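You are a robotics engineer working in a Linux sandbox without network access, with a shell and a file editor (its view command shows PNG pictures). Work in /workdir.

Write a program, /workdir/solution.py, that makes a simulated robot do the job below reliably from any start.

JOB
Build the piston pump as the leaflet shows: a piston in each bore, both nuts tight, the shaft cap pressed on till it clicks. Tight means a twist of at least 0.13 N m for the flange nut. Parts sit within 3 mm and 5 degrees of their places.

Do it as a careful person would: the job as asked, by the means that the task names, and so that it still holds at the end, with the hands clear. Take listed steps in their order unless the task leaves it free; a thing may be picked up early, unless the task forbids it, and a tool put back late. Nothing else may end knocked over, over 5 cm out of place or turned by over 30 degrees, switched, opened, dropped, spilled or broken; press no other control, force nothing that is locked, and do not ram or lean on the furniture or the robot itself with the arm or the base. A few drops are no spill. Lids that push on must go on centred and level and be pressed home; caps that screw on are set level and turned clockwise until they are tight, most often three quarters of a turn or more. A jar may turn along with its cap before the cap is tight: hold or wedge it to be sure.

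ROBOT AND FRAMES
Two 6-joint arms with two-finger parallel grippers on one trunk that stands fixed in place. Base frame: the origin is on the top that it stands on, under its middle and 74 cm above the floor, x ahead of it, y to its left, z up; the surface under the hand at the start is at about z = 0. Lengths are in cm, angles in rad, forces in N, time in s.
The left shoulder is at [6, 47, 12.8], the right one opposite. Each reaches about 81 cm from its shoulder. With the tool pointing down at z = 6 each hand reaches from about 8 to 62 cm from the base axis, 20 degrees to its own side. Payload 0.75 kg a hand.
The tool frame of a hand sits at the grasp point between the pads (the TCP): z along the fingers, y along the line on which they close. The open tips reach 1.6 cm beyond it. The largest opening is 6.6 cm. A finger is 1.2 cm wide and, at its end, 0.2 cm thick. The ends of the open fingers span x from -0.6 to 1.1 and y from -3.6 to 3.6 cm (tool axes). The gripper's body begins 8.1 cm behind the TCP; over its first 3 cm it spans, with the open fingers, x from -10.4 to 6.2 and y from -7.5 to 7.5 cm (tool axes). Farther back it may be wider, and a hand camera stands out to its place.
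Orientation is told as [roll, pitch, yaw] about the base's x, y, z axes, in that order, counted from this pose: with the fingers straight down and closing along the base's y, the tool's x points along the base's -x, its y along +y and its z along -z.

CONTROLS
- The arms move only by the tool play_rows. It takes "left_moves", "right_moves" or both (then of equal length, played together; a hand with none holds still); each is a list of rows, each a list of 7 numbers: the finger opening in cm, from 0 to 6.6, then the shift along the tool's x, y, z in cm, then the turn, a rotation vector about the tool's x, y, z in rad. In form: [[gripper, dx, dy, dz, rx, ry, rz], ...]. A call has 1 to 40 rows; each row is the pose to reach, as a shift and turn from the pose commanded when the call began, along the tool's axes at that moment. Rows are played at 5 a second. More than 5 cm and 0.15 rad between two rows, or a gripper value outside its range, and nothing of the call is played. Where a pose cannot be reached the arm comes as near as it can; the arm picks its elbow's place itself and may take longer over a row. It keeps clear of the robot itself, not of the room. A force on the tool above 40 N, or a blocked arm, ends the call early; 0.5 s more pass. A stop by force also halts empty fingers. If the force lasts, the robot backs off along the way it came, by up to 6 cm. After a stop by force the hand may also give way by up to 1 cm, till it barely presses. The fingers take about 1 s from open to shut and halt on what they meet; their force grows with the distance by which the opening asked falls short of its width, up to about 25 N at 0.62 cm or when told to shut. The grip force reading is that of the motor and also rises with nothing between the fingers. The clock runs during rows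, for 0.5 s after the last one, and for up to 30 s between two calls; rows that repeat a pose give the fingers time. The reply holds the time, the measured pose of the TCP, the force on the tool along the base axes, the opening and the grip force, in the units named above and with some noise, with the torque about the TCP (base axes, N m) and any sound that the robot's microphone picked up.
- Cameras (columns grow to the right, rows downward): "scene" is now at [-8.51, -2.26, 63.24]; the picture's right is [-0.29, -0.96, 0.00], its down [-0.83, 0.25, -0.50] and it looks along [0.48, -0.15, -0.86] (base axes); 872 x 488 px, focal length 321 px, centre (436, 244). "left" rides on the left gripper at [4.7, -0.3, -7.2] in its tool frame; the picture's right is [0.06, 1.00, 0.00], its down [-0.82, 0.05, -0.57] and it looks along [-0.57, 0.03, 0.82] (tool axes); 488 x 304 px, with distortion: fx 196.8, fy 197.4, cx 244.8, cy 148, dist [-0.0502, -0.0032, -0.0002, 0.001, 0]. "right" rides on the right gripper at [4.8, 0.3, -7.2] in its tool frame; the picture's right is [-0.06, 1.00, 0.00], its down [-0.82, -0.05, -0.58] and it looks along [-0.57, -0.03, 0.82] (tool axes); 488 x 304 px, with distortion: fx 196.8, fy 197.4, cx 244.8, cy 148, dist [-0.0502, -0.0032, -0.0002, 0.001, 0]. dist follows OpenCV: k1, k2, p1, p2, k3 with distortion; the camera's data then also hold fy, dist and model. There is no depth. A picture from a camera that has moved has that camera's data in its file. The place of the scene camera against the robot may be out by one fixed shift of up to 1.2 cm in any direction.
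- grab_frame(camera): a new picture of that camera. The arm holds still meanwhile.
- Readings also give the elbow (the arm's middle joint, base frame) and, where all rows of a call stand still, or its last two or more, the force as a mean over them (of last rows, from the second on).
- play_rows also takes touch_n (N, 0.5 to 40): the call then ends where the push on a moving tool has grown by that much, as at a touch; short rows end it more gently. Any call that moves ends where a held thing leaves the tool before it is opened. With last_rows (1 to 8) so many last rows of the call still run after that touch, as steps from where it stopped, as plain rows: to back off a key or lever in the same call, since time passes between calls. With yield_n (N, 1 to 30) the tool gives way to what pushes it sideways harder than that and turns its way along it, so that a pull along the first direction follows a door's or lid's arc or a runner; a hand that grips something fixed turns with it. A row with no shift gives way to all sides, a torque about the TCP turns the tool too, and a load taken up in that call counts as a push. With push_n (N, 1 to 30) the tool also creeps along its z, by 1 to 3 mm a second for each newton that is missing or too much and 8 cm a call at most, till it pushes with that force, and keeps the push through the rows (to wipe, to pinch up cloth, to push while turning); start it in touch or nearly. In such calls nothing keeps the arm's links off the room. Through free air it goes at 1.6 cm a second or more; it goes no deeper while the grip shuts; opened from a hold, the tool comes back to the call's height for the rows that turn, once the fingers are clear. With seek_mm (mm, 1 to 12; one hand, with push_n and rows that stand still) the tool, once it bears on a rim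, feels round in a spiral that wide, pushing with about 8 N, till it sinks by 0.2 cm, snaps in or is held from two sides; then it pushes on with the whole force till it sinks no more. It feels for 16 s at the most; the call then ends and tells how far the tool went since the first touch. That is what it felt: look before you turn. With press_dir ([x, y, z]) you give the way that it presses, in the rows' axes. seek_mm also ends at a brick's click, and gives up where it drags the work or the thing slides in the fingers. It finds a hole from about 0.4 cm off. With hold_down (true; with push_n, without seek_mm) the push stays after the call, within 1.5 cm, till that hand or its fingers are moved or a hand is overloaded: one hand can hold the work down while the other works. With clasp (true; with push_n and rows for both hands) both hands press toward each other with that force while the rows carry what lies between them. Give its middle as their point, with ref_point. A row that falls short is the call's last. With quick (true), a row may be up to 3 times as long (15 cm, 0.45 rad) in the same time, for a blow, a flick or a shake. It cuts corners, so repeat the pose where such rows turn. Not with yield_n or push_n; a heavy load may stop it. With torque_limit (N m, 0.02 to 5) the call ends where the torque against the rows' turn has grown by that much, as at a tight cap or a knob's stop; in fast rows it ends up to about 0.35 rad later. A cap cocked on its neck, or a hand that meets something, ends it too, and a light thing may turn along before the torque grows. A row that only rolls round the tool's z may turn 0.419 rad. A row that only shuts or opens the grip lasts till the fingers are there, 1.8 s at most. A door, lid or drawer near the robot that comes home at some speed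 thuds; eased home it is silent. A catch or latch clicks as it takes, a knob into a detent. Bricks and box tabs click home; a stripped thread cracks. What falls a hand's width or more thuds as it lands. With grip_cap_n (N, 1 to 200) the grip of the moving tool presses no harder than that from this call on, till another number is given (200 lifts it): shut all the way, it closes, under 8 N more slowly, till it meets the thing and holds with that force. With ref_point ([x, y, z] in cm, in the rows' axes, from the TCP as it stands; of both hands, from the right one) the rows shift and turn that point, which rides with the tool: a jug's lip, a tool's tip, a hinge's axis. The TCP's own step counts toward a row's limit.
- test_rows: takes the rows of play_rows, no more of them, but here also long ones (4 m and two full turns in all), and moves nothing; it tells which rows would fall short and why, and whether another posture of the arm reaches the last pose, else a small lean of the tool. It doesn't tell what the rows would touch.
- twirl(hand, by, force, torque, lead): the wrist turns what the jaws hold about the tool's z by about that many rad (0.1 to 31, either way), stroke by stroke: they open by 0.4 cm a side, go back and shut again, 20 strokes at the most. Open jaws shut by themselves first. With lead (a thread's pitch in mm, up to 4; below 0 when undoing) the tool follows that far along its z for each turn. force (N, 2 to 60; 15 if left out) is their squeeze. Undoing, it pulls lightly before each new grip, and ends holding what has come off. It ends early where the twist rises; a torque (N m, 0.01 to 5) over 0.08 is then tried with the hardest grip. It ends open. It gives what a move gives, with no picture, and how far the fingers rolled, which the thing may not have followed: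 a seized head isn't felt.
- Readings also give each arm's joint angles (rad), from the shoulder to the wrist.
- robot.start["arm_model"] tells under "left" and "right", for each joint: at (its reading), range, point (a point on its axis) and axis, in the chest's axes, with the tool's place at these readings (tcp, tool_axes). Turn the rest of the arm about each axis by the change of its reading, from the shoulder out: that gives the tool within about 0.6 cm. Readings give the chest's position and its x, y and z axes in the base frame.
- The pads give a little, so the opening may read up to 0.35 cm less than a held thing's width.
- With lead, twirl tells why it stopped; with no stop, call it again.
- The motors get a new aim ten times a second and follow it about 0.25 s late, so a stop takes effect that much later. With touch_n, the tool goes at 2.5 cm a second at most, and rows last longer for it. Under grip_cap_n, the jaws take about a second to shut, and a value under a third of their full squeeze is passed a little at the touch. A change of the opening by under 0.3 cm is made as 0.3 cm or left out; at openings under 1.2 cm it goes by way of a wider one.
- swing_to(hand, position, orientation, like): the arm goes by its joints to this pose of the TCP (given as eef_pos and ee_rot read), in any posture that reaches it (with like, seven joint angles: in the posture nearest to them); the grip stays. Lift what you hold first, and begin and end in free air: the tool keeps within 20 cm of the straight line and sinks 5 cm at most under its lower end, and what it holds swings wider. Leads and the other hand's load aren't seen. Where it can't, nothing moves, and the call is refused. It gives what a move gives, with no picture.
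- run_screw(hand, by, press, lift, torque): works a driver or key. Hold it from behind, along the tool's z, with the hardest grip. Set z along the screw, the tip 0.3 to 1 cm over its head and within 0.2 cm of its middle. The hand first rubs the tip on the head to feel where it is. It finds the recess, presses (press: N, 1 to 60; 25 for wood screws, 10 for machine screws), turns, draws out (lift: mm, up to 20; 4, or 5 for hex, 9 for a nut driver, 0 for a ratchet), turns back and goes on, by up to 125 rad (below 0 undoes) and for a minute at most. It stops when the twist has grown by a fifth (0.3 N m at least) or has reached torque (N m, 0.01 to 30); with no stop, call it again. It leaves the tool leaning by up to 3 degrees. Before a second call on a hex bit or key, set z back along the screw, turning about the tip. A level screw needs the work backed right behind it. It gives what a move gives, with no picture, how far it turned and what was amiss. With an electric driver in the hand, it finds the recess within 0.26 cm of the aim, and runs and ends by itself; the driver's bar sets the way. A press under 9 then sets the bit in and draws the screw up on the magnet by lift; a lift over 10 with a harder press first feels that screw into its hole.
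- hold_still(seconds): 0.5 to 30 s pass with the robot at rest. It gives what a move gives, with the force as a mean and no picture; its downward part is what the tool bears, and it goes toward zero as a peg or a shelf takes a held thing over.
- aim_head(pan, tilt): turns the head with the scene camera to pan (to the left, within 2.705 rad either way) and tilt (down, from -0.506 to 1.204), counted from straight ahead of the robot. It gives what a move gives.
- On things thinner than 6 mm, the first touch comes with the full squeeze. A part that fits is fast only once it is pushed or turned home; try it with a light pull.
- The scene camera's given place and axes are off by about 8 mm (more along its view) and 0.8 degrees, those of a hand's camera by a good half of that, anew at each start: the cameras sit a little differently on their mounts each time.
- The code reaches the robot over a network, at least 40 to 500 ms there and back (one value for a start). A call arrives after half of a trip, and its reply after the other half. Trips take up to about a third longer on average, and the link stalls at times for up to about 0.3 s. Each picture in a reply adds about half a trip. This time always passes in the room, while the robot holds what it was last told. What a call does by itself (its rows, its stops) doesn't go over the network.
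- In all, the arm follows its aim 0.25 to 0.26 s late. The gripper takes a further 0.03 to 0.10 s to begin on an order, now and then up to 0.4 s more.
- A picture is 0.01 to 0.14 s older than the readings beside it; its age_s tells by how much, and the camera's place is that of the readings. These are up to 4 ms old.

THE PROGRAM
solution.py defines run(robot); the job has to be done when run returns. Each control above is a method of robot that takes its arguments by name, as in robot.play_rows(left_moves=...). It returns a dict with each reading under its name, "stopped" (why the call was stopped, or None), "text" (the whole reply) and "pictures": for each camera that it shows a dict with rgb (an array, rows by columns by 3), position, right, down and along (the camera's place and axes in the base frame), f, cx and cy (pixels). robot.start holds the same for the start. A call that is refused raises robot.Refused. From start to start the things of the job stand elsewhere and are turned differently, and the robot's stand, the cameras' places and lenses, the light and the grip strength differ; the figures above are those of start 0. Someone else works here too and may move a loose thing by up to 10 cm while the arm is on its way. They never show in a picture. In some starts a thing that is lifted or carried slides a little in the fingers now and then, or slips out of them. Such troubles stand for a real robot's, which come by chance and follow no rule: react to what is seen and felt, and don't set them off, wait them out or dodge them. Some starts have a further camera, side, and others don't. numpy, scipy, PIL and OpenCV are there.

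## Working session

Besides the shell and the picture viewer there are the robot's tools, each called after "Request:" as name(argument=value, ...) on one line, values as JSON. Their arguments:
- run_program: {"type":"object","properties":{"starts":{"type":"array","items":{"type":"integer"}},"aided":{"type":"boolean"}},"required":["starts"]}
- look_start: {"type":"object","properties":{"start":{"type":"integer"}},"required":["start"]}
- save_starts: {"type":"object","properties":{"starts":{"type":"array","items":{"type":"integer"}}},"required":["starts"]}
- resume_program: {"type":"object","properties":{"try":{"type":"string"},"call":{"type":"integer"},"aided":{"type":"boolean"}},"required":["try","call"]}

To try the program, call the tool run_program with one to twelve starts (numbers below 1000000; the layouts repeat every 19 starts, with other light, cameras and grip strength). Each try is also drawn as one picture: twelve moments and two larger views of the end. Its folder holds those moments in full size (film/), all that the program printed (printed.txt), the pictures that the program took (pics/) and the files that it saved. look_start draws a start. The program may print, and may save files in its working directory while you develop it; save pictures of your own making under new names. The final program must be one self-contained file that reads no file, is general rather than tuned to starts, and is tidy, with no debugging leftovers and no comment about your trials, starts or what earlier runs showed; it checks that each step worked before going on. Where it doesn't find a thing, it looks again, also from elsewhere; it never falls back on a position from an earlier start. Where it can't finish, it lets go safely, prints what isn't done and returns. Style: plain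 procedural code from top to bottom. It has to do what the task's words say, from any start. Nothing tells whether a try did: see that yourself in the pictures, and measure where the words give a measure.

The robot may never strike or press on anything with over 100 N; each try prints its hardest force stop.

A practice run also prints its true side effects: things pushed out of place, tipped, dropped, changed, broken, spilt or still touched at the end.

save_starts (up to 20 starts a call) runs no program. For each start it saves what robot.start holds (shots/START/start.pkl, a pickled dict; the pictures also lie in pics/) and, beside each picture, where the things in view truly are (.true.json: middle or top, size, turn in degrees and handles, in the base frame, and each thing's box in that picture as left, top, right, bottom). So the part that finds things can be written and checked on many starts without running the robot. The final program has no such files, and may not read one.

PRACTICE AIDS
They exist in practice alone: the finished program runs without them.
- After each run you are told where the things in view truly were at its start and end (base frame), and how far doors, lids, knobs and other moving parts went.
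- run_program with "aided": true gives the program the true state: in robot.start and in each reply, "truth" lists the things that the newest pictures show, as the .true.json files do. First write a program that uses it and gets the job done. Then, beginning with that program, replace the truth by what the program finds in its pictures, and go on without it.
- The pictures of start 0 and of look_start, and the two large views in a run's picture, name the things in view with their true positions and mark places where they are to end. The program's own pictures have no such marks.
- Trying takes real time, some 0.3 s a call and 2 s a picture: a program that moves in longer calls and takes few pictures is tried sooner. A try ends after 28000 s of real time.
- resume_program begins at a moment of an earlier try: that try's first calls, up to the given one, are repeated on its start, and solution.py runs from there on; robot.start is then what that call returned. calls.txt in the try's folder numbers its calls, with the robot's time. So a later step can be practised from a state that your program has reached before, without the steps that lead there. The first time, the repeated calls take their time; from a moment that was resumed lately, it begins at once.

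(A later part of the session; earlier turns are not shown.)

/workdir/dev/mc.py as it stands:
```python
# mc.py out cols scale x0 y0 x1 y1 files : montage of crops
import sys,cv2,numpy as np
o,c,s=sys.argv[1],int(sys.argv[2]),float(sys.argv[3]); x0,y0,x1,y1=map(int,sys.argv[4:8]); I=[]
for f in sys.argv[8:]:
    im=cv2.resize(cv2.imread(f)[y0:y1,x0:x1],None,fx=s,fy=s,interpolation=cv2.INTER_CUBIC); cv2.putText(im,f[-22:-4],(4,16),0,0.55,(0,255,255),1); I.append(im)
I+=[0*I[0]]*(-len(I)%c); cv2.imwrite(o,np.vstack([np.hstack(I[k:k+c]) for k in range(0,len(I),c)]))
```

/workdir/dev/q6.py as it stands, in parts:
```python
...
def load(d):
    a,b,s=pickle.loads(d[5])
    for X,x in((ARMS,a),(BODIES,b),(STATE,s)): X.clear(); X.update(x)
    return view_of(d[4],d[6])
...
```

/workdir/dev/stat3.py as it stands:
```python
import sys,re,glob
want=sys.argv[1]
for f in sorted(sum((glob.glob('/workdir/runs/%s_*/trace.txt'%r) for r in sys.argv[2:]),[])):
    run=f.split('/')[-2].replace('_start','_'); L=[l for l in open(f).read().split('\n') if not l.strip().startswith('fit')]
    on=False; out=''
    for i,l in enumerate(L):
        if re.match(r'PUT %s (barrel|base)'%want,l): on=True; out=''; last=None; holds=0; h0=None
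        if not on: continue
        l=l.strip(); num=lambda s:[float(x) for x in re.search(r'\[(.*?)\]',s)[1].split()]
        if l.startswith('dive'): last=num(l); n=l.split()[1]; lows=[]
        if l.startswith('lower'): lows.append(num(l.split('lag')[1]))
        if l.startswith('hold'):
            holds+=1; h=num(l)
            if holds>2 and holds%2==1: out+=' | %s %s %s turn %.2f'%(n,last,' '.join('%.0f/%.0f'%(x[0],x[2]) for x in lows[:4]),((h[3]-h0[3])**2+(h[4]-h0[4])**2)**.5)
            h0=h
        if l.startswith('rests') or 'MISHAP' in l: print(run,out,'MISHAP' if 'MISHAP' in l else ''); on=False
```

```bash
cd /workdir/dev && grep -n "STEP\|!!" /workdir/runs/074_start102/trace.txt | tail -32 | cut -c1-150; awk '/STEP 10/{f=1} f' /workdir/runs/074_start102/trace.txt | grep -v 'fit \(left\|right\|ev\|LOSE\|.* rack\|base\)' | sed 's/  */ /g' | cut -c1-110 | head -150 | grep -v "fit shaft" | head -120
```

```text
1322:STEP 12 bearing
1393:!! MISHAP bearing ['press_in', 'press', 'check_seats'] 
1598:!! FOUND bearing None [40.66  4.26  2.71 -0.27  1.17  0.53]
1614:!! MISHAP bearing ['hand_over', 'carry', 'take'] [40.66  4.26  2.71]
1673:!! FOUND bearing None [54.68 19.53  4.17  0.98  1.51 -1.01]
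1690:!! MISHAP bearing ['stand_up', 'bring_out', 'take'] [54.68 19.53  4.17]
1991:!! FOUND bearing None [49.22 60.15  1.91  1.6   1.55 -0.88]
2006:!! MISHAP bearing ['stand_up', 'bring_out', 'take'] [48.82 59.55  3.04]
2053:!! FOUND bearing None [47.3  62.88  3.47  1.54  1.56 -0.94]
2068:!! MISHAP bearing ['stand_up', 'bring_out', 'take'] [47.3  62.88  3.47]
2109:!! FOUND bearing None [49.35 64.94  2.8   1.49  1.64 -0.98]
2124:!! MISHAP bearing ['stand_up', 'bring_out', 'take'] [49.4  64.96  2.72]
2170:!! FOUND bearing None [49.74 64.84  2.73  1.55  1.61 -0.93]
2185:!! MISHAP bearing ['stand_up', 'bring_out', 'take'] [49.74 64.84  2.73]
2230:!! FOUND bearing None [48.29 63.01  3.26  1.53  1.56 -0.94]
2245:!! MISHAP bearing ['stand_up', 'bring_out', 'take'] [48.29 63.01  3.26]
2288:!! FOUND bearing None [37.69 60.54  1.21  1.5   1.48 -0.96]
2303:!! MISHAP bearing ['stand_up', 'bring_out', 'take'] [37.26 60.07  2.21]
2349:!! FOUND bearing None [40.91 62.29  3.97  1.5   1.65 -0.96]
2364:!! MISHAP bearing ['stand_up', 'bring_out', 'take'] [41.15 62.44  3.53]
2410:!! FOUND bearing None [47.17 63.77  2.33  1.5   1.51 -0.96]
2425:!! MISHAP bearing ['stand_up', 'bring_out', 'take'] [47.26 63.84  2.  ]
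2512:!! FOUND bearing None [42.49 60.08  2.68  1.46  1.41 -1.  ]
2527:!! MISHAP bearing ['hand_over', 'carry', 'take'] [42.49 60.08  2.68]
2573:!! FOUND bearing None [44.27 62.56  3.64  1.54  1.56 -0.93]
2588:!! MISHAP bearing ['stand_up', 'bring_out', 'take'] [44.27 62.56  3.64]
2634:!! FOUND bearing None [46.09 63.05  3.22  1.51  1.55 -0.95]
2650:!! MISHAP bearing ['stand_up', 'bring_out', 'take'] [46.09 63.05  3.22]
2691:!! FOUND bearing None [36.   60.19  1.75  1.5   1.49 -0.97]
2706:!! MISHAP bearing ['stand_up', 'bring_out', 'take'] [36.   60.18  1.75]
2711:!! FAIL bearing Stuck('the bearing could not be brought to its place') [('press_in', 2101), ('install', 2037)]
2714:!! END OK
STEP 10 shaft
TAKE shaft right tilt 0.00 [ 9.64 -31.67 1.2 ]
 travel 392 right [ 9.72 -31.31 16.83] miss [ 0.09 -0.06 -0. ] t 684.1
 look 393 right
 dive 394 [-0.6 -0.3 -1.1] rot [ 2. -2. 3.] n 3 trim [ 2. -0. 2. -1. -3. 3.]
 look 395 right
 dive 396 [-0.8 0.3 -0.1] rot [ 4. -0. 2.] n 4 trim [ 1. -1. 2. -1. -4. 1.]
 grip 397 0 -> width 1.49 force 32.7
 slide 398 [ 9.75 -31.52 13.1 ]
 look 399 right
 hold True [-0.59 0.08 -8.08 0.07 -0. 2.84]
PUT shaft barrel [0. 0. 1. 0. 0. 2.84]
 travel 400 right [28.6 -5.08 21.05] miss [-0.08 0.32 0.16] t 696.3
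 look 401 right
 fit retainer 0.91/0.11 [ 0.05 0.04 -0.04 0. 0. -0. ]
 fit barrel 0.50/0.07 [-0.01 -0.01 0. -0. 0. -0. ]
 hold True [-0.5 0.06 -8.08 0.06 -0. 2.84]
 dive 402 [-0.1 -1.2 -0.8] rot [2. 3. 2.] n 1 trim [-0. -1. -2. 4. 1. -2.]
 look 403 right
 fit retainer 0.83/0.10 [ 0.03 0. -0.02 -0. 0. 0. ]
 fit barrel 0.31/0.06 [-0.03 -0.02 -0. -0. 0. 0. ]
 hold True [-0.41 0.05 -8.09 0.04 -0. 2.84]
 dive 404 [-0.8 1.2 0.6] rot [-4. -4. -1.] n 2 trim [ 0. 2. -5. 2. 3. -2.]
 dive 405 [0.4 0.3 0.1] rot [-3. -2. -1.] n 3 trim [ 1. 2. -5. 0. 3. -1.]
 dive 406 [0.3 0.1 0.2] rot [-2. -1. -3.] n 3 trim [ 1. 2. -5. 0. 3. -1.]
 lower 407 [28.48 -5.13 16.56] lag [-0.2 0.8 -1.1] [1.1, 2.3, 1.6]
 lower 408 [28.56 -5.14 15.97] lag [0. 0.6 2.2] [1.3, 3.1, 1.4]
 lower 409 [28.53 -5.13 14.95] lag [ 0. 1.2 -0.9] [0.5, 3.5, 2.3]
 lower 410 [28.54 -5.11 14.26] lag [0.3 1.5 1.1] [-1.5, 2.9, 1.8]
 lower 411 [28.56 -5.12 13.8 ] lag [0.6 1.7 1.2] [0.6, 6.0, 2.2]
 lower 412 [28.55 -5.12 13.67] lag [0.8 2. 2.2] [-0.7, 6.1, 2.2]
 pushed 412 left -0.08 [ 0.5 0.5 -0.8]
 look 413 right
 hold True [-0.53 0.09 -8.04 0.07 -0. 2.84]
 grip 414 2.8 -> width 2.81 force 0.2
 slide 415 [28.82 -5.47 20. ]
 rests shaft [ 0. -0. 0.1 0. 0. 0. ]
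PRESS ['shaft']
 travel 416 right [28.61 -5.02 21.58] miss [ 0.14 0.2 -0.07] t 718.8
 look 417 right
 fit retainer 0.77/0.12 [ 0.04 0.01 -0.02 -0. 0. 0. ]
 onseat shaft True [ 0.05 -0.05 0.01 -0.01 0.02 0.2 ]
 dive 418 [-0.7 0.1 1.1] rot [-0. -1. -1.] n 1 trim [-0. 3. -1. -0. -2. 1.]
 look 419 right
 fit retainer 0.86/0.11 [ 0.02 0.01 -0.01 -0. 0. 0. ]
 fit barrel 0.58/0.04 [ 0.11 0.01 -0.01 0. -0. 0. ]
 dive 420 [ 0.2 -0.7 -0.3] rot [-3. 3. 1.] n 2 trim [ 0. 4. -4. 0. 1. 0.]
 lower 421 [28.7 -4.75 18.17] lag [0.5 0.4 0.9] [1.2, -0.2, 7.8]
 lower 422 [28.75 -4.77 18.16] lag [0.9 0.2 3.3] [1.7, 3.4, 15.5]
 lower 423 [28.75 -4.76 18.17] lag [1. 0.2 5.9] [0.9, 3.3, 16.7]
 lower 424 [28.74 -4.76 18.17] lag [1. 0.3 8.4] [-0.1, 0.4, 16.4]
 pushed 424 left 0.09 [0.8 0. 0.9]
 slide 425 [28.67 -4.94 21.57]
 look 426 right
 fit retainer 0.73/0.17 [ 0.02 -0.01 -0.03 -0. 0. 0. ]
 onseat shaft True [-0.02 -0.06 -0.04 -0.01 0.01 0.24]
 pressed 0.08715801052008487
== checkpoint s10 call 426 t 730.2 cpu 43
STEP 11 thrust plate
TAKE thrust plate left tilt 0.45 [45.48 5.85 2.4 ]
 travel 427 right [ 32. -47. 36.] miss [ 0.09 -0.03 0.03] t 735.8
 travel 428 left [44.68 6.61 14.13] miss [-0.01 -0.14 -0.05] t 740.2
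 look 429 left
 fit thrust plate 0.91/0.74 [ 0.01 0.01 -0.01 -0. -0. -0. ]
 fit thrust plate 0.91/0.74 [ 0.01 0.01 -0.01 -0. -0. -0. ]
 travel 430 left [45.35 5.98 7.86] miss [-0.08 -0.06 -0.04] t 742.0
 dive 431 [-0. 1. -1.3] rot [ 1. -3. -1.] n 3 trim [-1. 1. 2. 2. -3. -4.]
 look 432 left
 fit thrust plate 0.75/1.00 [-0. 0. 0.01 0. -0. 0. ]
 fit thrust plate 0.75/1.00 [-0.01 0. 0.01 0. -0. 0. ]
 dive 433 [ 0.4 1.6 -0.2] rot [-1. -2. -6.] n 4 trim [-2. 0. 4. 1. -5. -3.]
 dive 434 [-0.5 0.4 0.2] rot [ 2. 1. -0.] n 5 trim [-2. 1. 2. 2. -3. -3.]
 grip 435 0 -> width 5.58 force 33.4
 slide 436 [45.32 6.21 7.42]
 look 437 left
 fit thrust plate 0.76/0.98 [ 0.03 0.01 0.1 0. 0.01 -0. ]
 fit thrust plate 0.76/0.98 [ 0.03 0.01 0.1 0. 0.01 -0. ]
 fit thrust plate 0.77/0.98 [ 0.03 0.01 0.1 0. 0.01 -0. ]
 hold True [-0.41 0. -1.47 -0.07 0.45 -0.3 ]
PUT thrust plate barrel [ 0. 0. 5.85 -0. -0. -2.39]
 travel 438 left [28.37 -5.08 20.85] miss [ 0.01 -0.14 0.16] t 757.2
 look 439 left
 fit retainer 0.74/0.08 [-0.01 0. 0.04 -0. -0. -0. ]
 fit thrust plate 0.82/0.99 [-0. 0. -0. 0. 0. -0.]
 fit thrust plate 0.82/0.99 [ 0. 0. -0. 0. 0. -0.]
 fit thrust plate 0.81/0.99 [ 0. 0. -0. 0. 0. -0.]
 hold True [-0.41 0.01 -1.47 -0.07 0.45 -0.3 ]
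 dive 440 [-1.1 1.3 -0.2] rot [-1. 3. 2.] n 1 trim [-2. 5. -9. -1. 4. -3.]
 look 441 left
 fit retainer 0.73/0.10 [-0.03 -0. 0.02 -0. -0.01 -0. ]
 fit thrust plate 0.77/1.00 [-0.01 0. 0.01 0. 0. -0. ]
 fit thrust plate 0.77/1.00 [-0.01 0. 0.01 0. 0. -0. ]
 fit thrust plate 0.78/1.00 [-0.01 -0. 0.01 0. 0. -0. ]
 hold True [-0.41 0.01 -1.47 -0.06 0.45 -0.3 ]
 dive 442 [ 0.2 -0.7 -1.1] rot [-2. -4. -4.] n 2 trim [-1. 3. -7. -1. 2. -1.]
 dive 443 [ 0. -0.8 -0. ] rot [-2. -4. -1.] n 3 trim [-1. 2. -5. 0. -0. -1.]
 dive 444 [ 0.4 -0.1 0.2] rot [0. 3. 3.] n 3 trim [-1. 2. -5. 0. -0. -1.]
 lower 445 [28.43 -5.1 16.54] lag [ 0.5 -0.3 -0.3] [3.5, -9.7, 0.5]
 lower 446 [28.48 -5.08 16.04] lag [0.8 0.1 2.1] [2.4, -8.1, 0.6]
 lower 447 [28.42 -5.04 15.39] lag [ 0.4 -0.1 0.5] [1.0, -0.7, 2.1]
 lower 448 [28.39 -5. 14.61] lag [-0.1 -0.3 -0.8] [-0.5, -2.3, 0.2]
 lower 449 [28.49 -5.03 13.96] lag [0.1 0.4 0.5] [1.2, -2.3, 1.6]
 lower 450 [28.44 -5.14 13.25] lag [ 1. -0.2 -0.1] [1.3, -0.7, 1.4]
 lower 451 [28.4 -5.09 12.77] lag [ 0.9 -0.7 2.2] [2.2, -8.3, 0.7]
 lower 452 [28.45 -5. 12.28] lag [ 0.5 -0.2 2.1] [0.4, -1.9, 4.0]
 lower 453 [28.43 -5.12 12.04] lag [ 1.3 -0.7 4.6] [0.4, -2.1, 6.7]
 lower 454 [28.45 -5.16 11.99] lag [ 2.3 -0.8 6.5] [-3.0, -1.3, 12.1]
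 pushed 454 left 0.00 [ 1.3 -0.3 0. ]
 look 455 left
 fit thrust plate 0.67/0.79 [ 0.01 -0. -0.01 -0.01 0.01 0. ]
 fit thrust plate 0.67/0.79 [ 0.01 -0. -0.01 -0.01 0.01 0. ]
 fit thrust plate 0.65/0.79 [-0. -0. -0. -0.01 0.01 0.01]
 hold True [-0.41 0.01 -1.48 -0.07 0.47 -0.29]
 grip 456 6.6 -> width 6.6 force 0.0
 slide 457 [28.39 -5.05 15.05]
 look 458 left
 fit thrust plate 0.69/0.80 [ 0.15 0.01 0.05 0. -0.02 -0. ]
 fit thrust plate 0.73/0.80 [ 0.19 0.02 0.03 0. -0.04 -0. ]
 fit retainer 0.55/0.11 [-0. 0.04 0.01 -0.01 0. 0. ]
 fit barrel 0.65/0.16 [-0. -0.05 0. -0. -0. 0.04]
```

```bash
cd /workdir/dev && sed -n 1310,1440p /workdir/runs/074_start102/trace.txt | grep -v 'fit \(left\|right\|LOSE\|.* rack\|base\)' | sed 's/  */ /g' | cut -c1-110 | head -125
```

```text
 slide 457 [28.39 -5.05 15.05]
 look 458 left
 fit thrust plate 0.69/0.80 [ 0.15 0.01 0.05 0. -0.02 -0. ]
 fit thrust plate 0.73/0.80 [ 0.19 0.02 0.03 0. -0.04 -0. ]
 fit retainer 0.55/0.11 [-0. 0.04 0.01 -0.01 0. 0. ]
 fit barrel 0.65/0.16 [-0. -0.05 0. -0. -0. 0.04]
 fit shaft 0.53/0.62 [-0.03 0.04 0.13 0.01 -0.01 -0. ]
 slide 459 [28.37 -4.82 18.79]
 rests thrust plate [ 0.06 -0.03 0.01 0. -0.02 -0. ]
== checkpoint s11 call 459 t 785.6 cpu 46
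STEP 12 bearing
TAKE bearing right tilt 0.00 [ 12.12 -26.77 1.2 ]
 travel 460 left [32. 47. 36.] miss [-0.14 -0.04 0.04] t 791.0
 travel 461 right [ 12.2 -26.41 14.13] miss [-0.1 0.03 -0.12] t 794.9
 look 462 right
 fit bearing 0.83/1.00 [-0.02 0. -0.02 -0. 0. 0. ]
 fit bearing 0.83/1.00 [-0.02 0.01 -0.02 -0. 0. 0. ]
 dive 463 [-1.2 -1. -0.2] rot [ 1. -0. 1.] n 3 trim [ 2. 0. 1. -1. -4. 2.]
 look 464 right
 fit bearing 0.64/1.00 [-0. -0. -0.01 -0. 0. 0.01]
 fit bearing 0.64/1.00 [-0.01 0. -0.01 -0. -0. 0.01]
 dive 465 [ 0.9 -0.3 0.6] rot [-1. -2. 1.] n 4 trim [ 3. -0. 3. -1. -5. 3.]
 grip 466 0 -> width 3.3 force 31.9
 slide 467 [ 12.26 -26.41 7.08]
 look 468 right
 fit bearing 0.63/0.99 [-0.04 -0. 0.06 0.01 -0.03 0. ]
 fit bearing 0.63/0.99 [-0.04 -0. 0.07 0.01 -0.03 0. ]
 fit bearing 0.63/0.99 [-0.03 -0.01 0.09 0. -0.03 0.02]
 hold True [-0.39 -0.01 -1.89 0.04 0.01 2.84]
PUT bearing barrel [0. 0. 6.4 0. 0. 2.69]
 travel 469 right [28.88 -5.28 21.25] miss [0. 0.22 0.02] t 807.7
 look 470 right
 fit bearing 0.62/1.00 [ 0. 0. 0. -0. 0. -0.]
 fit bearing 0.62/1.00 [ 0. 0.01 0.01 -0. 0. -0. ]
 fit bearing 0.61/1.00 [ 0. -0. 0.01 -0.01 0.02 -0.01]
 hold True [-0.39 -0.01 -1.88 0.04 0.01 2.84]
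 dive 471 [-0.5 -0.1 0.5] rot [-1. -2. 1.] n 1 trim [ 1. 2. -1. -2. -1. 0.]
 look 472 right
 fit bearing 0.58/1.00 [ 0. 0. 0. 0. -0. -0.]
 fit bearing 0.56/1.00 [ 0. 0. 0.01 -0. 0. -0. ]
 fit bearing 0.60/1.00 [-0. -0.01 0.01 -0. 0.04 -0.04]
 hold True [-0.4 -0.01 -1.88 0.05 0.01 2.84]
 dive 473 [ 0.2 -0.3 0.3] rot [-0. 4. -2.] n 2 trim [ 1. 2. -1. -1. -1. 1.]
 dive 474 [0.9 1.2 2.8] rot [-9. 4. -3.] n 2 trim [ 1. 2. -1. -1. -1. 1.]
 lower 475 [28.81 -5.1 17.67] lag [1.7 1.1 5.2] [0.2, 4.8, 14.0]
 lower 476 [28.82 -5.12 17.66] lag [ 2.7 1.7 10.2] [0.6, 7.2, 17.8]
 lower 477 [28.83 -5.1 17.59] lag [ 3.1 1.6 14.5] [0.4, 4.6, 20.1]
 lower 478 [28.8 -5.1 17.46] lag [ 3.1 1.9 17.7] [0.6, 4.0, 19.7]
 lower 479 [28.8 -5.17 17.15] lag [ 3.9 2.3 18.4] [-1.9, 0.9, 18.0]
 pushed 479 left -0.01 [ 1.7 0.9 -0.1]
 look 480 right
 fit bearing 0.60/1.00 [ 0. -0.02 0.02 -0.01 0.03 -0. ]
 fit bearing 0.59/1.00 [ 0. -0.02 0.03 -0.01 0.03 0. ]
 fit bearing 0.60/1.00 [-0. -0.03 0.03 -0.01 0.03 0. ]
 hold True [-0.39 0.01 -1.85 0.01 0. 2.84]
 grip 481 4.5 -> width 4.49 force 0.1
 slide 482 [29.18 -5.74 18.41]
 rests bearing [ 0. -0. 4.3 -0. -0. 0. ]
PRESS ['bearing']
 travel 483 right [28.45 -5.02 21.49] miss [0.14 0.05 0.14] t 830.1
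 look 484 right
 fit shaft 0.24/0.70 [-0.33 0.12 -0.03 0.01 0.01 -0. ]
 fit ev 30
 fit bearing 0.18/0.59 [ 0.2 -0.33 0.01 -0. 0. -0.01]
 fit bearing 0.20/0.62 [ 0.12 -0.33 -0.21 0. -0. -0.15]
 fit bearing 0.18/0.67 [ 0.15 -0.28 0.2 -0. 0. 0.19]
 fit bearing 0.19/0.73 [ 0.12 -0.35 -0.5 0. -0. 0. ]
 fit bearing 0.17/0.80 [ 0.05 -0.51 -0.55 0. 0. -0.13]
 fit bearing 0.11/1.00 [-0.22 -0.32 -0.67 -0. -0. 0.23]
 fit bearing 0.13/1.00 [ 0.09 -0. -0.29 -0.11 -0.04 0.01]
 onseat bearing False 
!! MISHAP bearing ['press_in', 'press', 'check_seats'] 
== checkpoint mishap484 call 484 t 830.1 cpu 48
 grip 485 4.4 -> width 4.42 force 0.1
 slide 486 [28.27 -5.15 25.45]
 LOOK AT [28.64 -5.29 12.06] 9.4 0
 travel 487 right [27.21 -7.92 21.46] miss [-0.23 0.07 -0.08] t 837.4
 look 488 right
 fit barrel 0.51/0.12 [-0.12 0.09 -0. 0. 0. -0. ]
 fit shaft 0.19/0.70 [ 0.01 0.08 -0.02 0.01 -0.02 0.01]
 fit ev 204
 fit bearing 0.09/0.70 [-0.05 -0.04 -0.01 0. -0. -0. ]
 fit bearing 0.12/0.70 [-0.06 -0.33 0.34 0. -0. 0.27]
 fit bearing 0.12/0.70 [-0.13 -0.34 -0.25 0.01 -0. 0.26]
 fit bearing 0.09/0.71 [-0.19 -0.16 -0.07 0. -0.01 0.52]
 fit bearing 0.09/0.82 [ 0.08 0.13 -0.18 -0. -0. 0.77]
 fit bearing 0.11/1.00 [ 0. 0.02 0. -0. -0. -0.01]
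 fit bearing 0.12/1.00 [-0.01 0.09 0.16 -0.11 0.02 -0.25]
 onseat bearing False 
 LOOK AT [28.64 -5.29 12.06] 9.4 0.8
 travel 489 right [29.53 -8.15 21.46] miss [ 0.01 0.18 -0.1 ] t 840.6
 look 490 right
 fit barrel 0.56/0.13 [-0.02 -0.01 0. -0. 0. -0. ]
 fit shaft 0.19/0.70 [-0.01 0.01 -0.01 0.02 0. 0.01]
 fit ev 196
 fit bearing 0.06/0.63 [ 0.09 -0.07 0. 0. 0.01 -0. ]
 fit bearing 0.09/0.63 [-0. 0.1 0.6 -0. -0. -0.02]
 fit bearing 0.13/0.63 [ 0.02 0.18 0.53 -0.01 0. -0. ]
 fit bearing 0.15/0.66 [-0.06 0.12 0.11 -0.01 0. -0.04]
 fit bearing 0.13/0.75 [ 0.01 0.07 0.1 -0.01 0. -0.03]
 fit bearing 0.14/1.00 [-0.07 0.18 0.07 -0.01 -0. -0.14]
 fit bearing 0.14/1.00 [-0.19 0.08 0.01 -0.04 -0.05 -0.11]
 onseat bearing False 
 LOOK AT [28.6 -5.36 0. ] 24 0
 travel 491 right [ 24.31 -13.27 24. ] miss [-0.1 -0.02 -0.04] t 843.8
 look 492 right
 fit housing 0.80/0.90 [-0.08 0.07 0.06 0. 0. -0. ]
 fit ev 343
 LOOK AT [41.4 9.44 1.73] 8 0
 travel 493 right [ 32. -47. 36.] miss [ 0.02 -0.03 -0.02] t 849.3
 travel 494 left [39.35 11.62 9.73] miss [-0.06 -0.08 -0.17] t 853.5
 look 495 left
```

```bash
cd /workdir/dev && R=/workdir/runs/074_start102; python3 mc.py /tmp/a.jpg 3 0.85 290 60 810 500 $R/o472.jpg $R/o480.jpg $R/o484.jpg $R/o488.jpg $R/o490.jpg $R/o492.jpg; python3 - <<'E'
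import pickle,numpy as np
L=pickle.load(open('/workdir/runs/074_start102/log.pkl','rb'))
for i in range(478,484):
    n,kw,r=L[i]
    if n=='play_rows': print(i,len(kw['right_moves']),np.round(kw['right_moves'][-1],2),r['right_eef_pos'],r['right_ee_rot'],r['right_force'],r['right_wrist_torque'],r['right_width'],r['right_grasp_force'],r['t'], r['text'][-80:].replace('\n',' ') if 'heard' in r['text'] else '')
E
```

```text
478 7 [ 0.    0.02  0.02  0.46 -0.   -0.    0.01] [28.92, -4.61, 17.21] [-0.023, -0.082, 1.019] [0.6, 4.0, 19.7] [-0.13, 0.14, -0.01] 3.3 32.6 821.2 
479 7 [ 0.    0.15 -0.07  0.38 -0.    0.   -0.01] [28.92, -4.68, 16.9] [-0.023, -0.086, 1.022] [-1.9, 0.9, 18.0] [0.08, -0.02, -0.03] 3.3 32.7 823.2 
481 2 [ 4.5 -0.  -0.   0.   0.   0.  -0. ] [29.29, -5.11, 15.04] [-0.033, -0.04, 1.023] [1.8, 1.7, 2.0] [0.03, 0.08, 0.01] 4.49 0.1 824.7 
482 5 [ 4.5  -0.15 -0.26 -5.65 -0.   -0.04  0.  ] [29.32, -5.24, 18.15] [-0.033, -0.029, 1.019] [0.0, -0.8, -5.0] [0.1, -0.14, -0.04] 4.49 0.0 826.4 
483 12 [ 2.3  -0.4   1.17 -1.05 -0.04  0.06 -0.95] [28.47, -4.53, 21.07] [-0.011, 0.026, 1.96] [-4.1, -9.0, -6.9] [0.07, -0.07, 0.0] 3.2 29.6 830.1 
```

View /tmp/a.jpg

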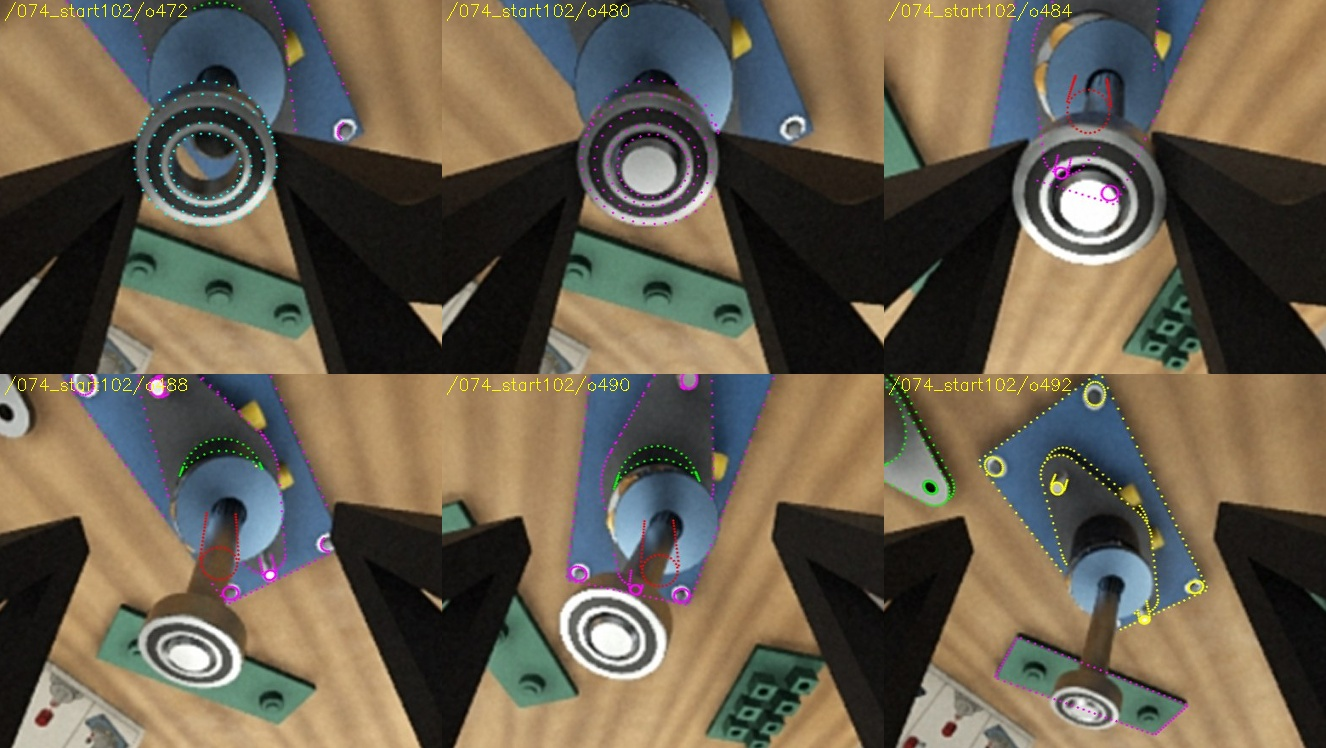

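```bash
cd /workdir/dev && R=/workdir/runs/074_start102; grep -n "FOUND bearing" -B12 $R/trace.txt | grep "look " | awk '{print $3}' | tr '\n' ' '; python3 mc.py /tmp/a.jpg 2 0.6 0 0 1080 672 $R/o740.jpg $R/o755.jpg $(ls $R/o50*.jpg | tail -2); grep -n "def in_work_area" -A6 src/d_find.py; python3 stat3.py 'thrust plate' 072 074 | cut -c1-420
```

```text
520 537 589 603 618 632 647 662 676 690 710 725 740 755 25:def in_work_area(points):
26-    return np.min([norm(points[..., :2] - arm['shoulder'][:2], axis=-1) for arm in ARMS.values()], 0) < 76
27-
28-
29-def painted(view, colour):
30-    hue, saturation, value = cv2.split(cv2.cvtColor(np.maximum(view['image'], 0), cv2.COLOR_RGB2HSV))
31-    mask = (hue > HUES[colour][0]) & (hue < HUES[colour][1]) & (saturation > 0.2) & (value > 35) & (view['valid'] > 0)
072_100  | 472 [0.2, -0.7, -0.3] -0/1 -0/-0 -0/0 -0/-0 turn 0.02 
072_101  | 552 [-0.1, -1.2, 4.7] -0/-4 0/-2 -0/-1 -0/-1 turn 0.03 
072_106  | 429 [-0.5, 0.8, -0.1] -0/-0 -0/-2 -1/-1 -0/0 turn 0.01 
072_110  | 424 [-0.1, -0.7, -1.2] 1/2 1/0 1/2 1/-0 turn 0.01 
072_111  | 450 [0.5, 0.2, 0.8] 1/0 -0/0 1/0 1/2 turn 0.00 
072_112  | 426 [0.5, -0.4, 1.2] 0/-1 0/-0 0/2 0/1 turn 0.01 
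072_113  | 422 [0.2, -0.7, -0.0] 0/-1 0/2 0/-0 -0/-1 turn 0.01 
072_95  | 423 [-0.4, -0.0, 0.8] 1/0 0/2 1/-0 2/1 turn 0.01 
072_96  | 425 [-0.6, 1.5, 0.2] 0/-1 -0/1 -0/0 -0/0 turn 0.01 
072_99  | 458 [-0.1, 0.3, -0.0] -0/-0 -0/-0 -0/0 -0/-1 turn 0.01 
074_102  | 444 [0.4, -0.1, 0.2] 0/-0 1/2 0/0 -0/-1 turn 0.02 
074_103  | 429 [-0.4, 0.2, -0.6] 0/-1 0/-2 1/0 0/1 turn 0.02 
074_107  | 451 [-0.1, 1.4, 0.1] -0/1 0/-0 -0/1 0/-0 turn 0.01 
074_108  | 449 [1.1, -0.4, -0.4] 1/2 1/0 1/1 1/0 turn 0.01 
074_109  | 472 [-0.3, -0.3, 1.0] 0/-0 1/0 2/-0 0/-2 turn 0.02 
074_76  | 429 [-0.7, -0.7, -1.1] 0/-1 -0/-2 -1/-0 -0/-0 turn 0.00 
074_87  | 422 [-0.3, -0.3, -0.3] -0/0 -0/0 -0/-0 -0/-0 turn 0.00 | 435 [-0.5, -0.3, -0.3] -0/0 -0/-2 -0/-0 -0/-1 turn 0.02 
074_91  | 617 [0.0, -0.5, 0.7] 0/-1 1/2 1/2 1/-1 turn 0.00 
074_92  | 430 [1.1, 0.2, 0.8] 0/1 1/0 1/2 1/4 turn 0.03 
074_97  | 440 [2.2, -0.1, 7.0]  turn 0.04 | 450 [2.1, 1.1, 7.0]  turn 0.03 | 458 [1.7, 1.2, 6.6]  turn 0.04 | 466 [1.6, 0.3, 6.7]  turn 0.04 | 477 [0.9, -0.3, 8.0] -2/7 -1/9 turn 0.00 MISHAP
074_97  | 513 [1.7, -0.6, 6.1]  turn 0.02 | 524 [1.6, -0.3, 6.3]  turn 0.01 | 533 [1.3, -0.1, 6.5]  turn 0.04 | 541 [1.8, 0.3, 6.4]  turn 0.00 | 551 [1.6, 0.1, 6.5]  turn 0.01 | 560 [1.2, -0.0, 6.4]  turn 0.01 | 571 [1.7, 0.1, 6.0]  turn 0.01 MISHAP
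074_97  | 625 [0.7, -0.2, 6.8]  turn 0.00 | 636 [1.7, 0.6, 6.7]  turn 0.02 | 644 [0.9, -0.6, 6.7]  turn 0.01 | 652 [1.4, -0.3, 6.9]  turn 0.01 | 660 [1.8, -0.8, 7.4]  turn 0.00 | 671 [0.6, -0.8, 7.7]  turn 0.02 | 681 [1.2, 0.2, 7.2]  turn 0.02 MISHAP
074_97  | 720 [0.5, -0.0, 7.1]  turn 0.03 | 730 [0.1, 0.0, 6.0]  turn 0.00 | 739 [1.4, -0.7, 6.2]  turn 0.00 | 747 [0.7, -0.8, 5.9]  turn 0.00 | 756 [1.8, -0.4, 6.0]  turn 0.02 | 767 [0.3, -0.5, 6.0]  turn 0.01 | 776 [1.7, 0.0, 8.8]  turn 0.02 MISHAP
074_97  MISHAP
074_97  | 830 [0.7, -0.4, 7.5]  turn 0.02 | 841 [0.5, -0.1, 7.4]  turn 0.03 | 850 [0.5, -0.6, 7.1]  turn 0.01 | 859 [1.0, -0.5, 7.5]  turn 0.01 | 867 [1.1, 0.4, 7.6]  turn 0.02 | 876 [1.3, -0.2, 7.5]  turn 0.04 | 886 [0.5, -1.4, 8.9]  turn 0.04 MISHAP
074_97  | 929 [1.5, -0.5, 6.5]  turn 0.12 | 938 [1.2, 0.2, 6.5]  turn 0.05 | 947 [1.4, 0.7, 6.4]  turn 0.05 | 955 [1.4, -0.2, 6.3]  turn 0.03 | 963 [2.2, 0.8, 6.6]  turn 0.04 MISHAP
074_97  MISHAP
074_97  | 1024 [1.6, -1.5, 6.5]  turn 0.02 | 1033 [0.7, -0.5, 6.8]  turn 0.05 | 1041 [1.0, -0.1, 10.7]  turn 0.15 | 1049 [1.2, -0.7, 7.2]  turn 0.03 | 1058 [0.4, 0.4, 6.8]  turn 0.04 | 1066 [0.2, 0.1, 5.8]  turn 0.08 MISHAP
074_97  | 1105 [0.1, 0.1, 4.3]  turn 0.58 MISHAP
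074_97  | 1146 [2.4, -0.2, 6.4]  turn 0.01 | 1154 [1.5, -0.3, 6.7]  turn 0.03 | 1163 [1.8, -0.1, 6.5]  turn 0.02 | 1171 [2.1, -0.7, 6.5]  turn 0.01 | 1180 [2.1, -0.3, 6.8]  turn 0.03 | 1189 [2.4, -1.4, 6.4]  turn 0.03 | 1197 [0.8, -1.1, 5.8] 0/5 1/1 1/2 1/2 turn 0.00 MISHAP
074_97  | 1237 [0.5, 0.1, 0.1] -0/0 0/1 0/0 0/0 turn 0.01 
074_98  | 447 [0.1, 0.2, 0.3] 0/-1 -0/-1 -0/2 0/-0 turn 0.01 | 461 [1.8, -0.9, 6.4]  turn 0.03 | 470 [0.1, -0.7, 1.1] -0/-4 0/0 -0/-0 -0/-2 turn 0.01 | 484 [1.1, -0.3, 2.6] -0/-0 -1/1 -0/-0 0/0 turn 0.01 | 501 [0.2, -0.6, 6.7]  turn 0.05 | 510 [2.0, -0.4, 6.2]  turn 0.16 | 521 [0.5, -0.9, -1.2] -0/-3 -1/-3 -1/0 -1/-3 turn 0.00 MISHAP
074_98  | 583 [0.2, 0.1, 4.5] 0/7 turn 0.26 | 590 [-1.0, 0.2, 0.1] -1/-1 -0/-1 0/-1 0/-1 turn 0.00 
```

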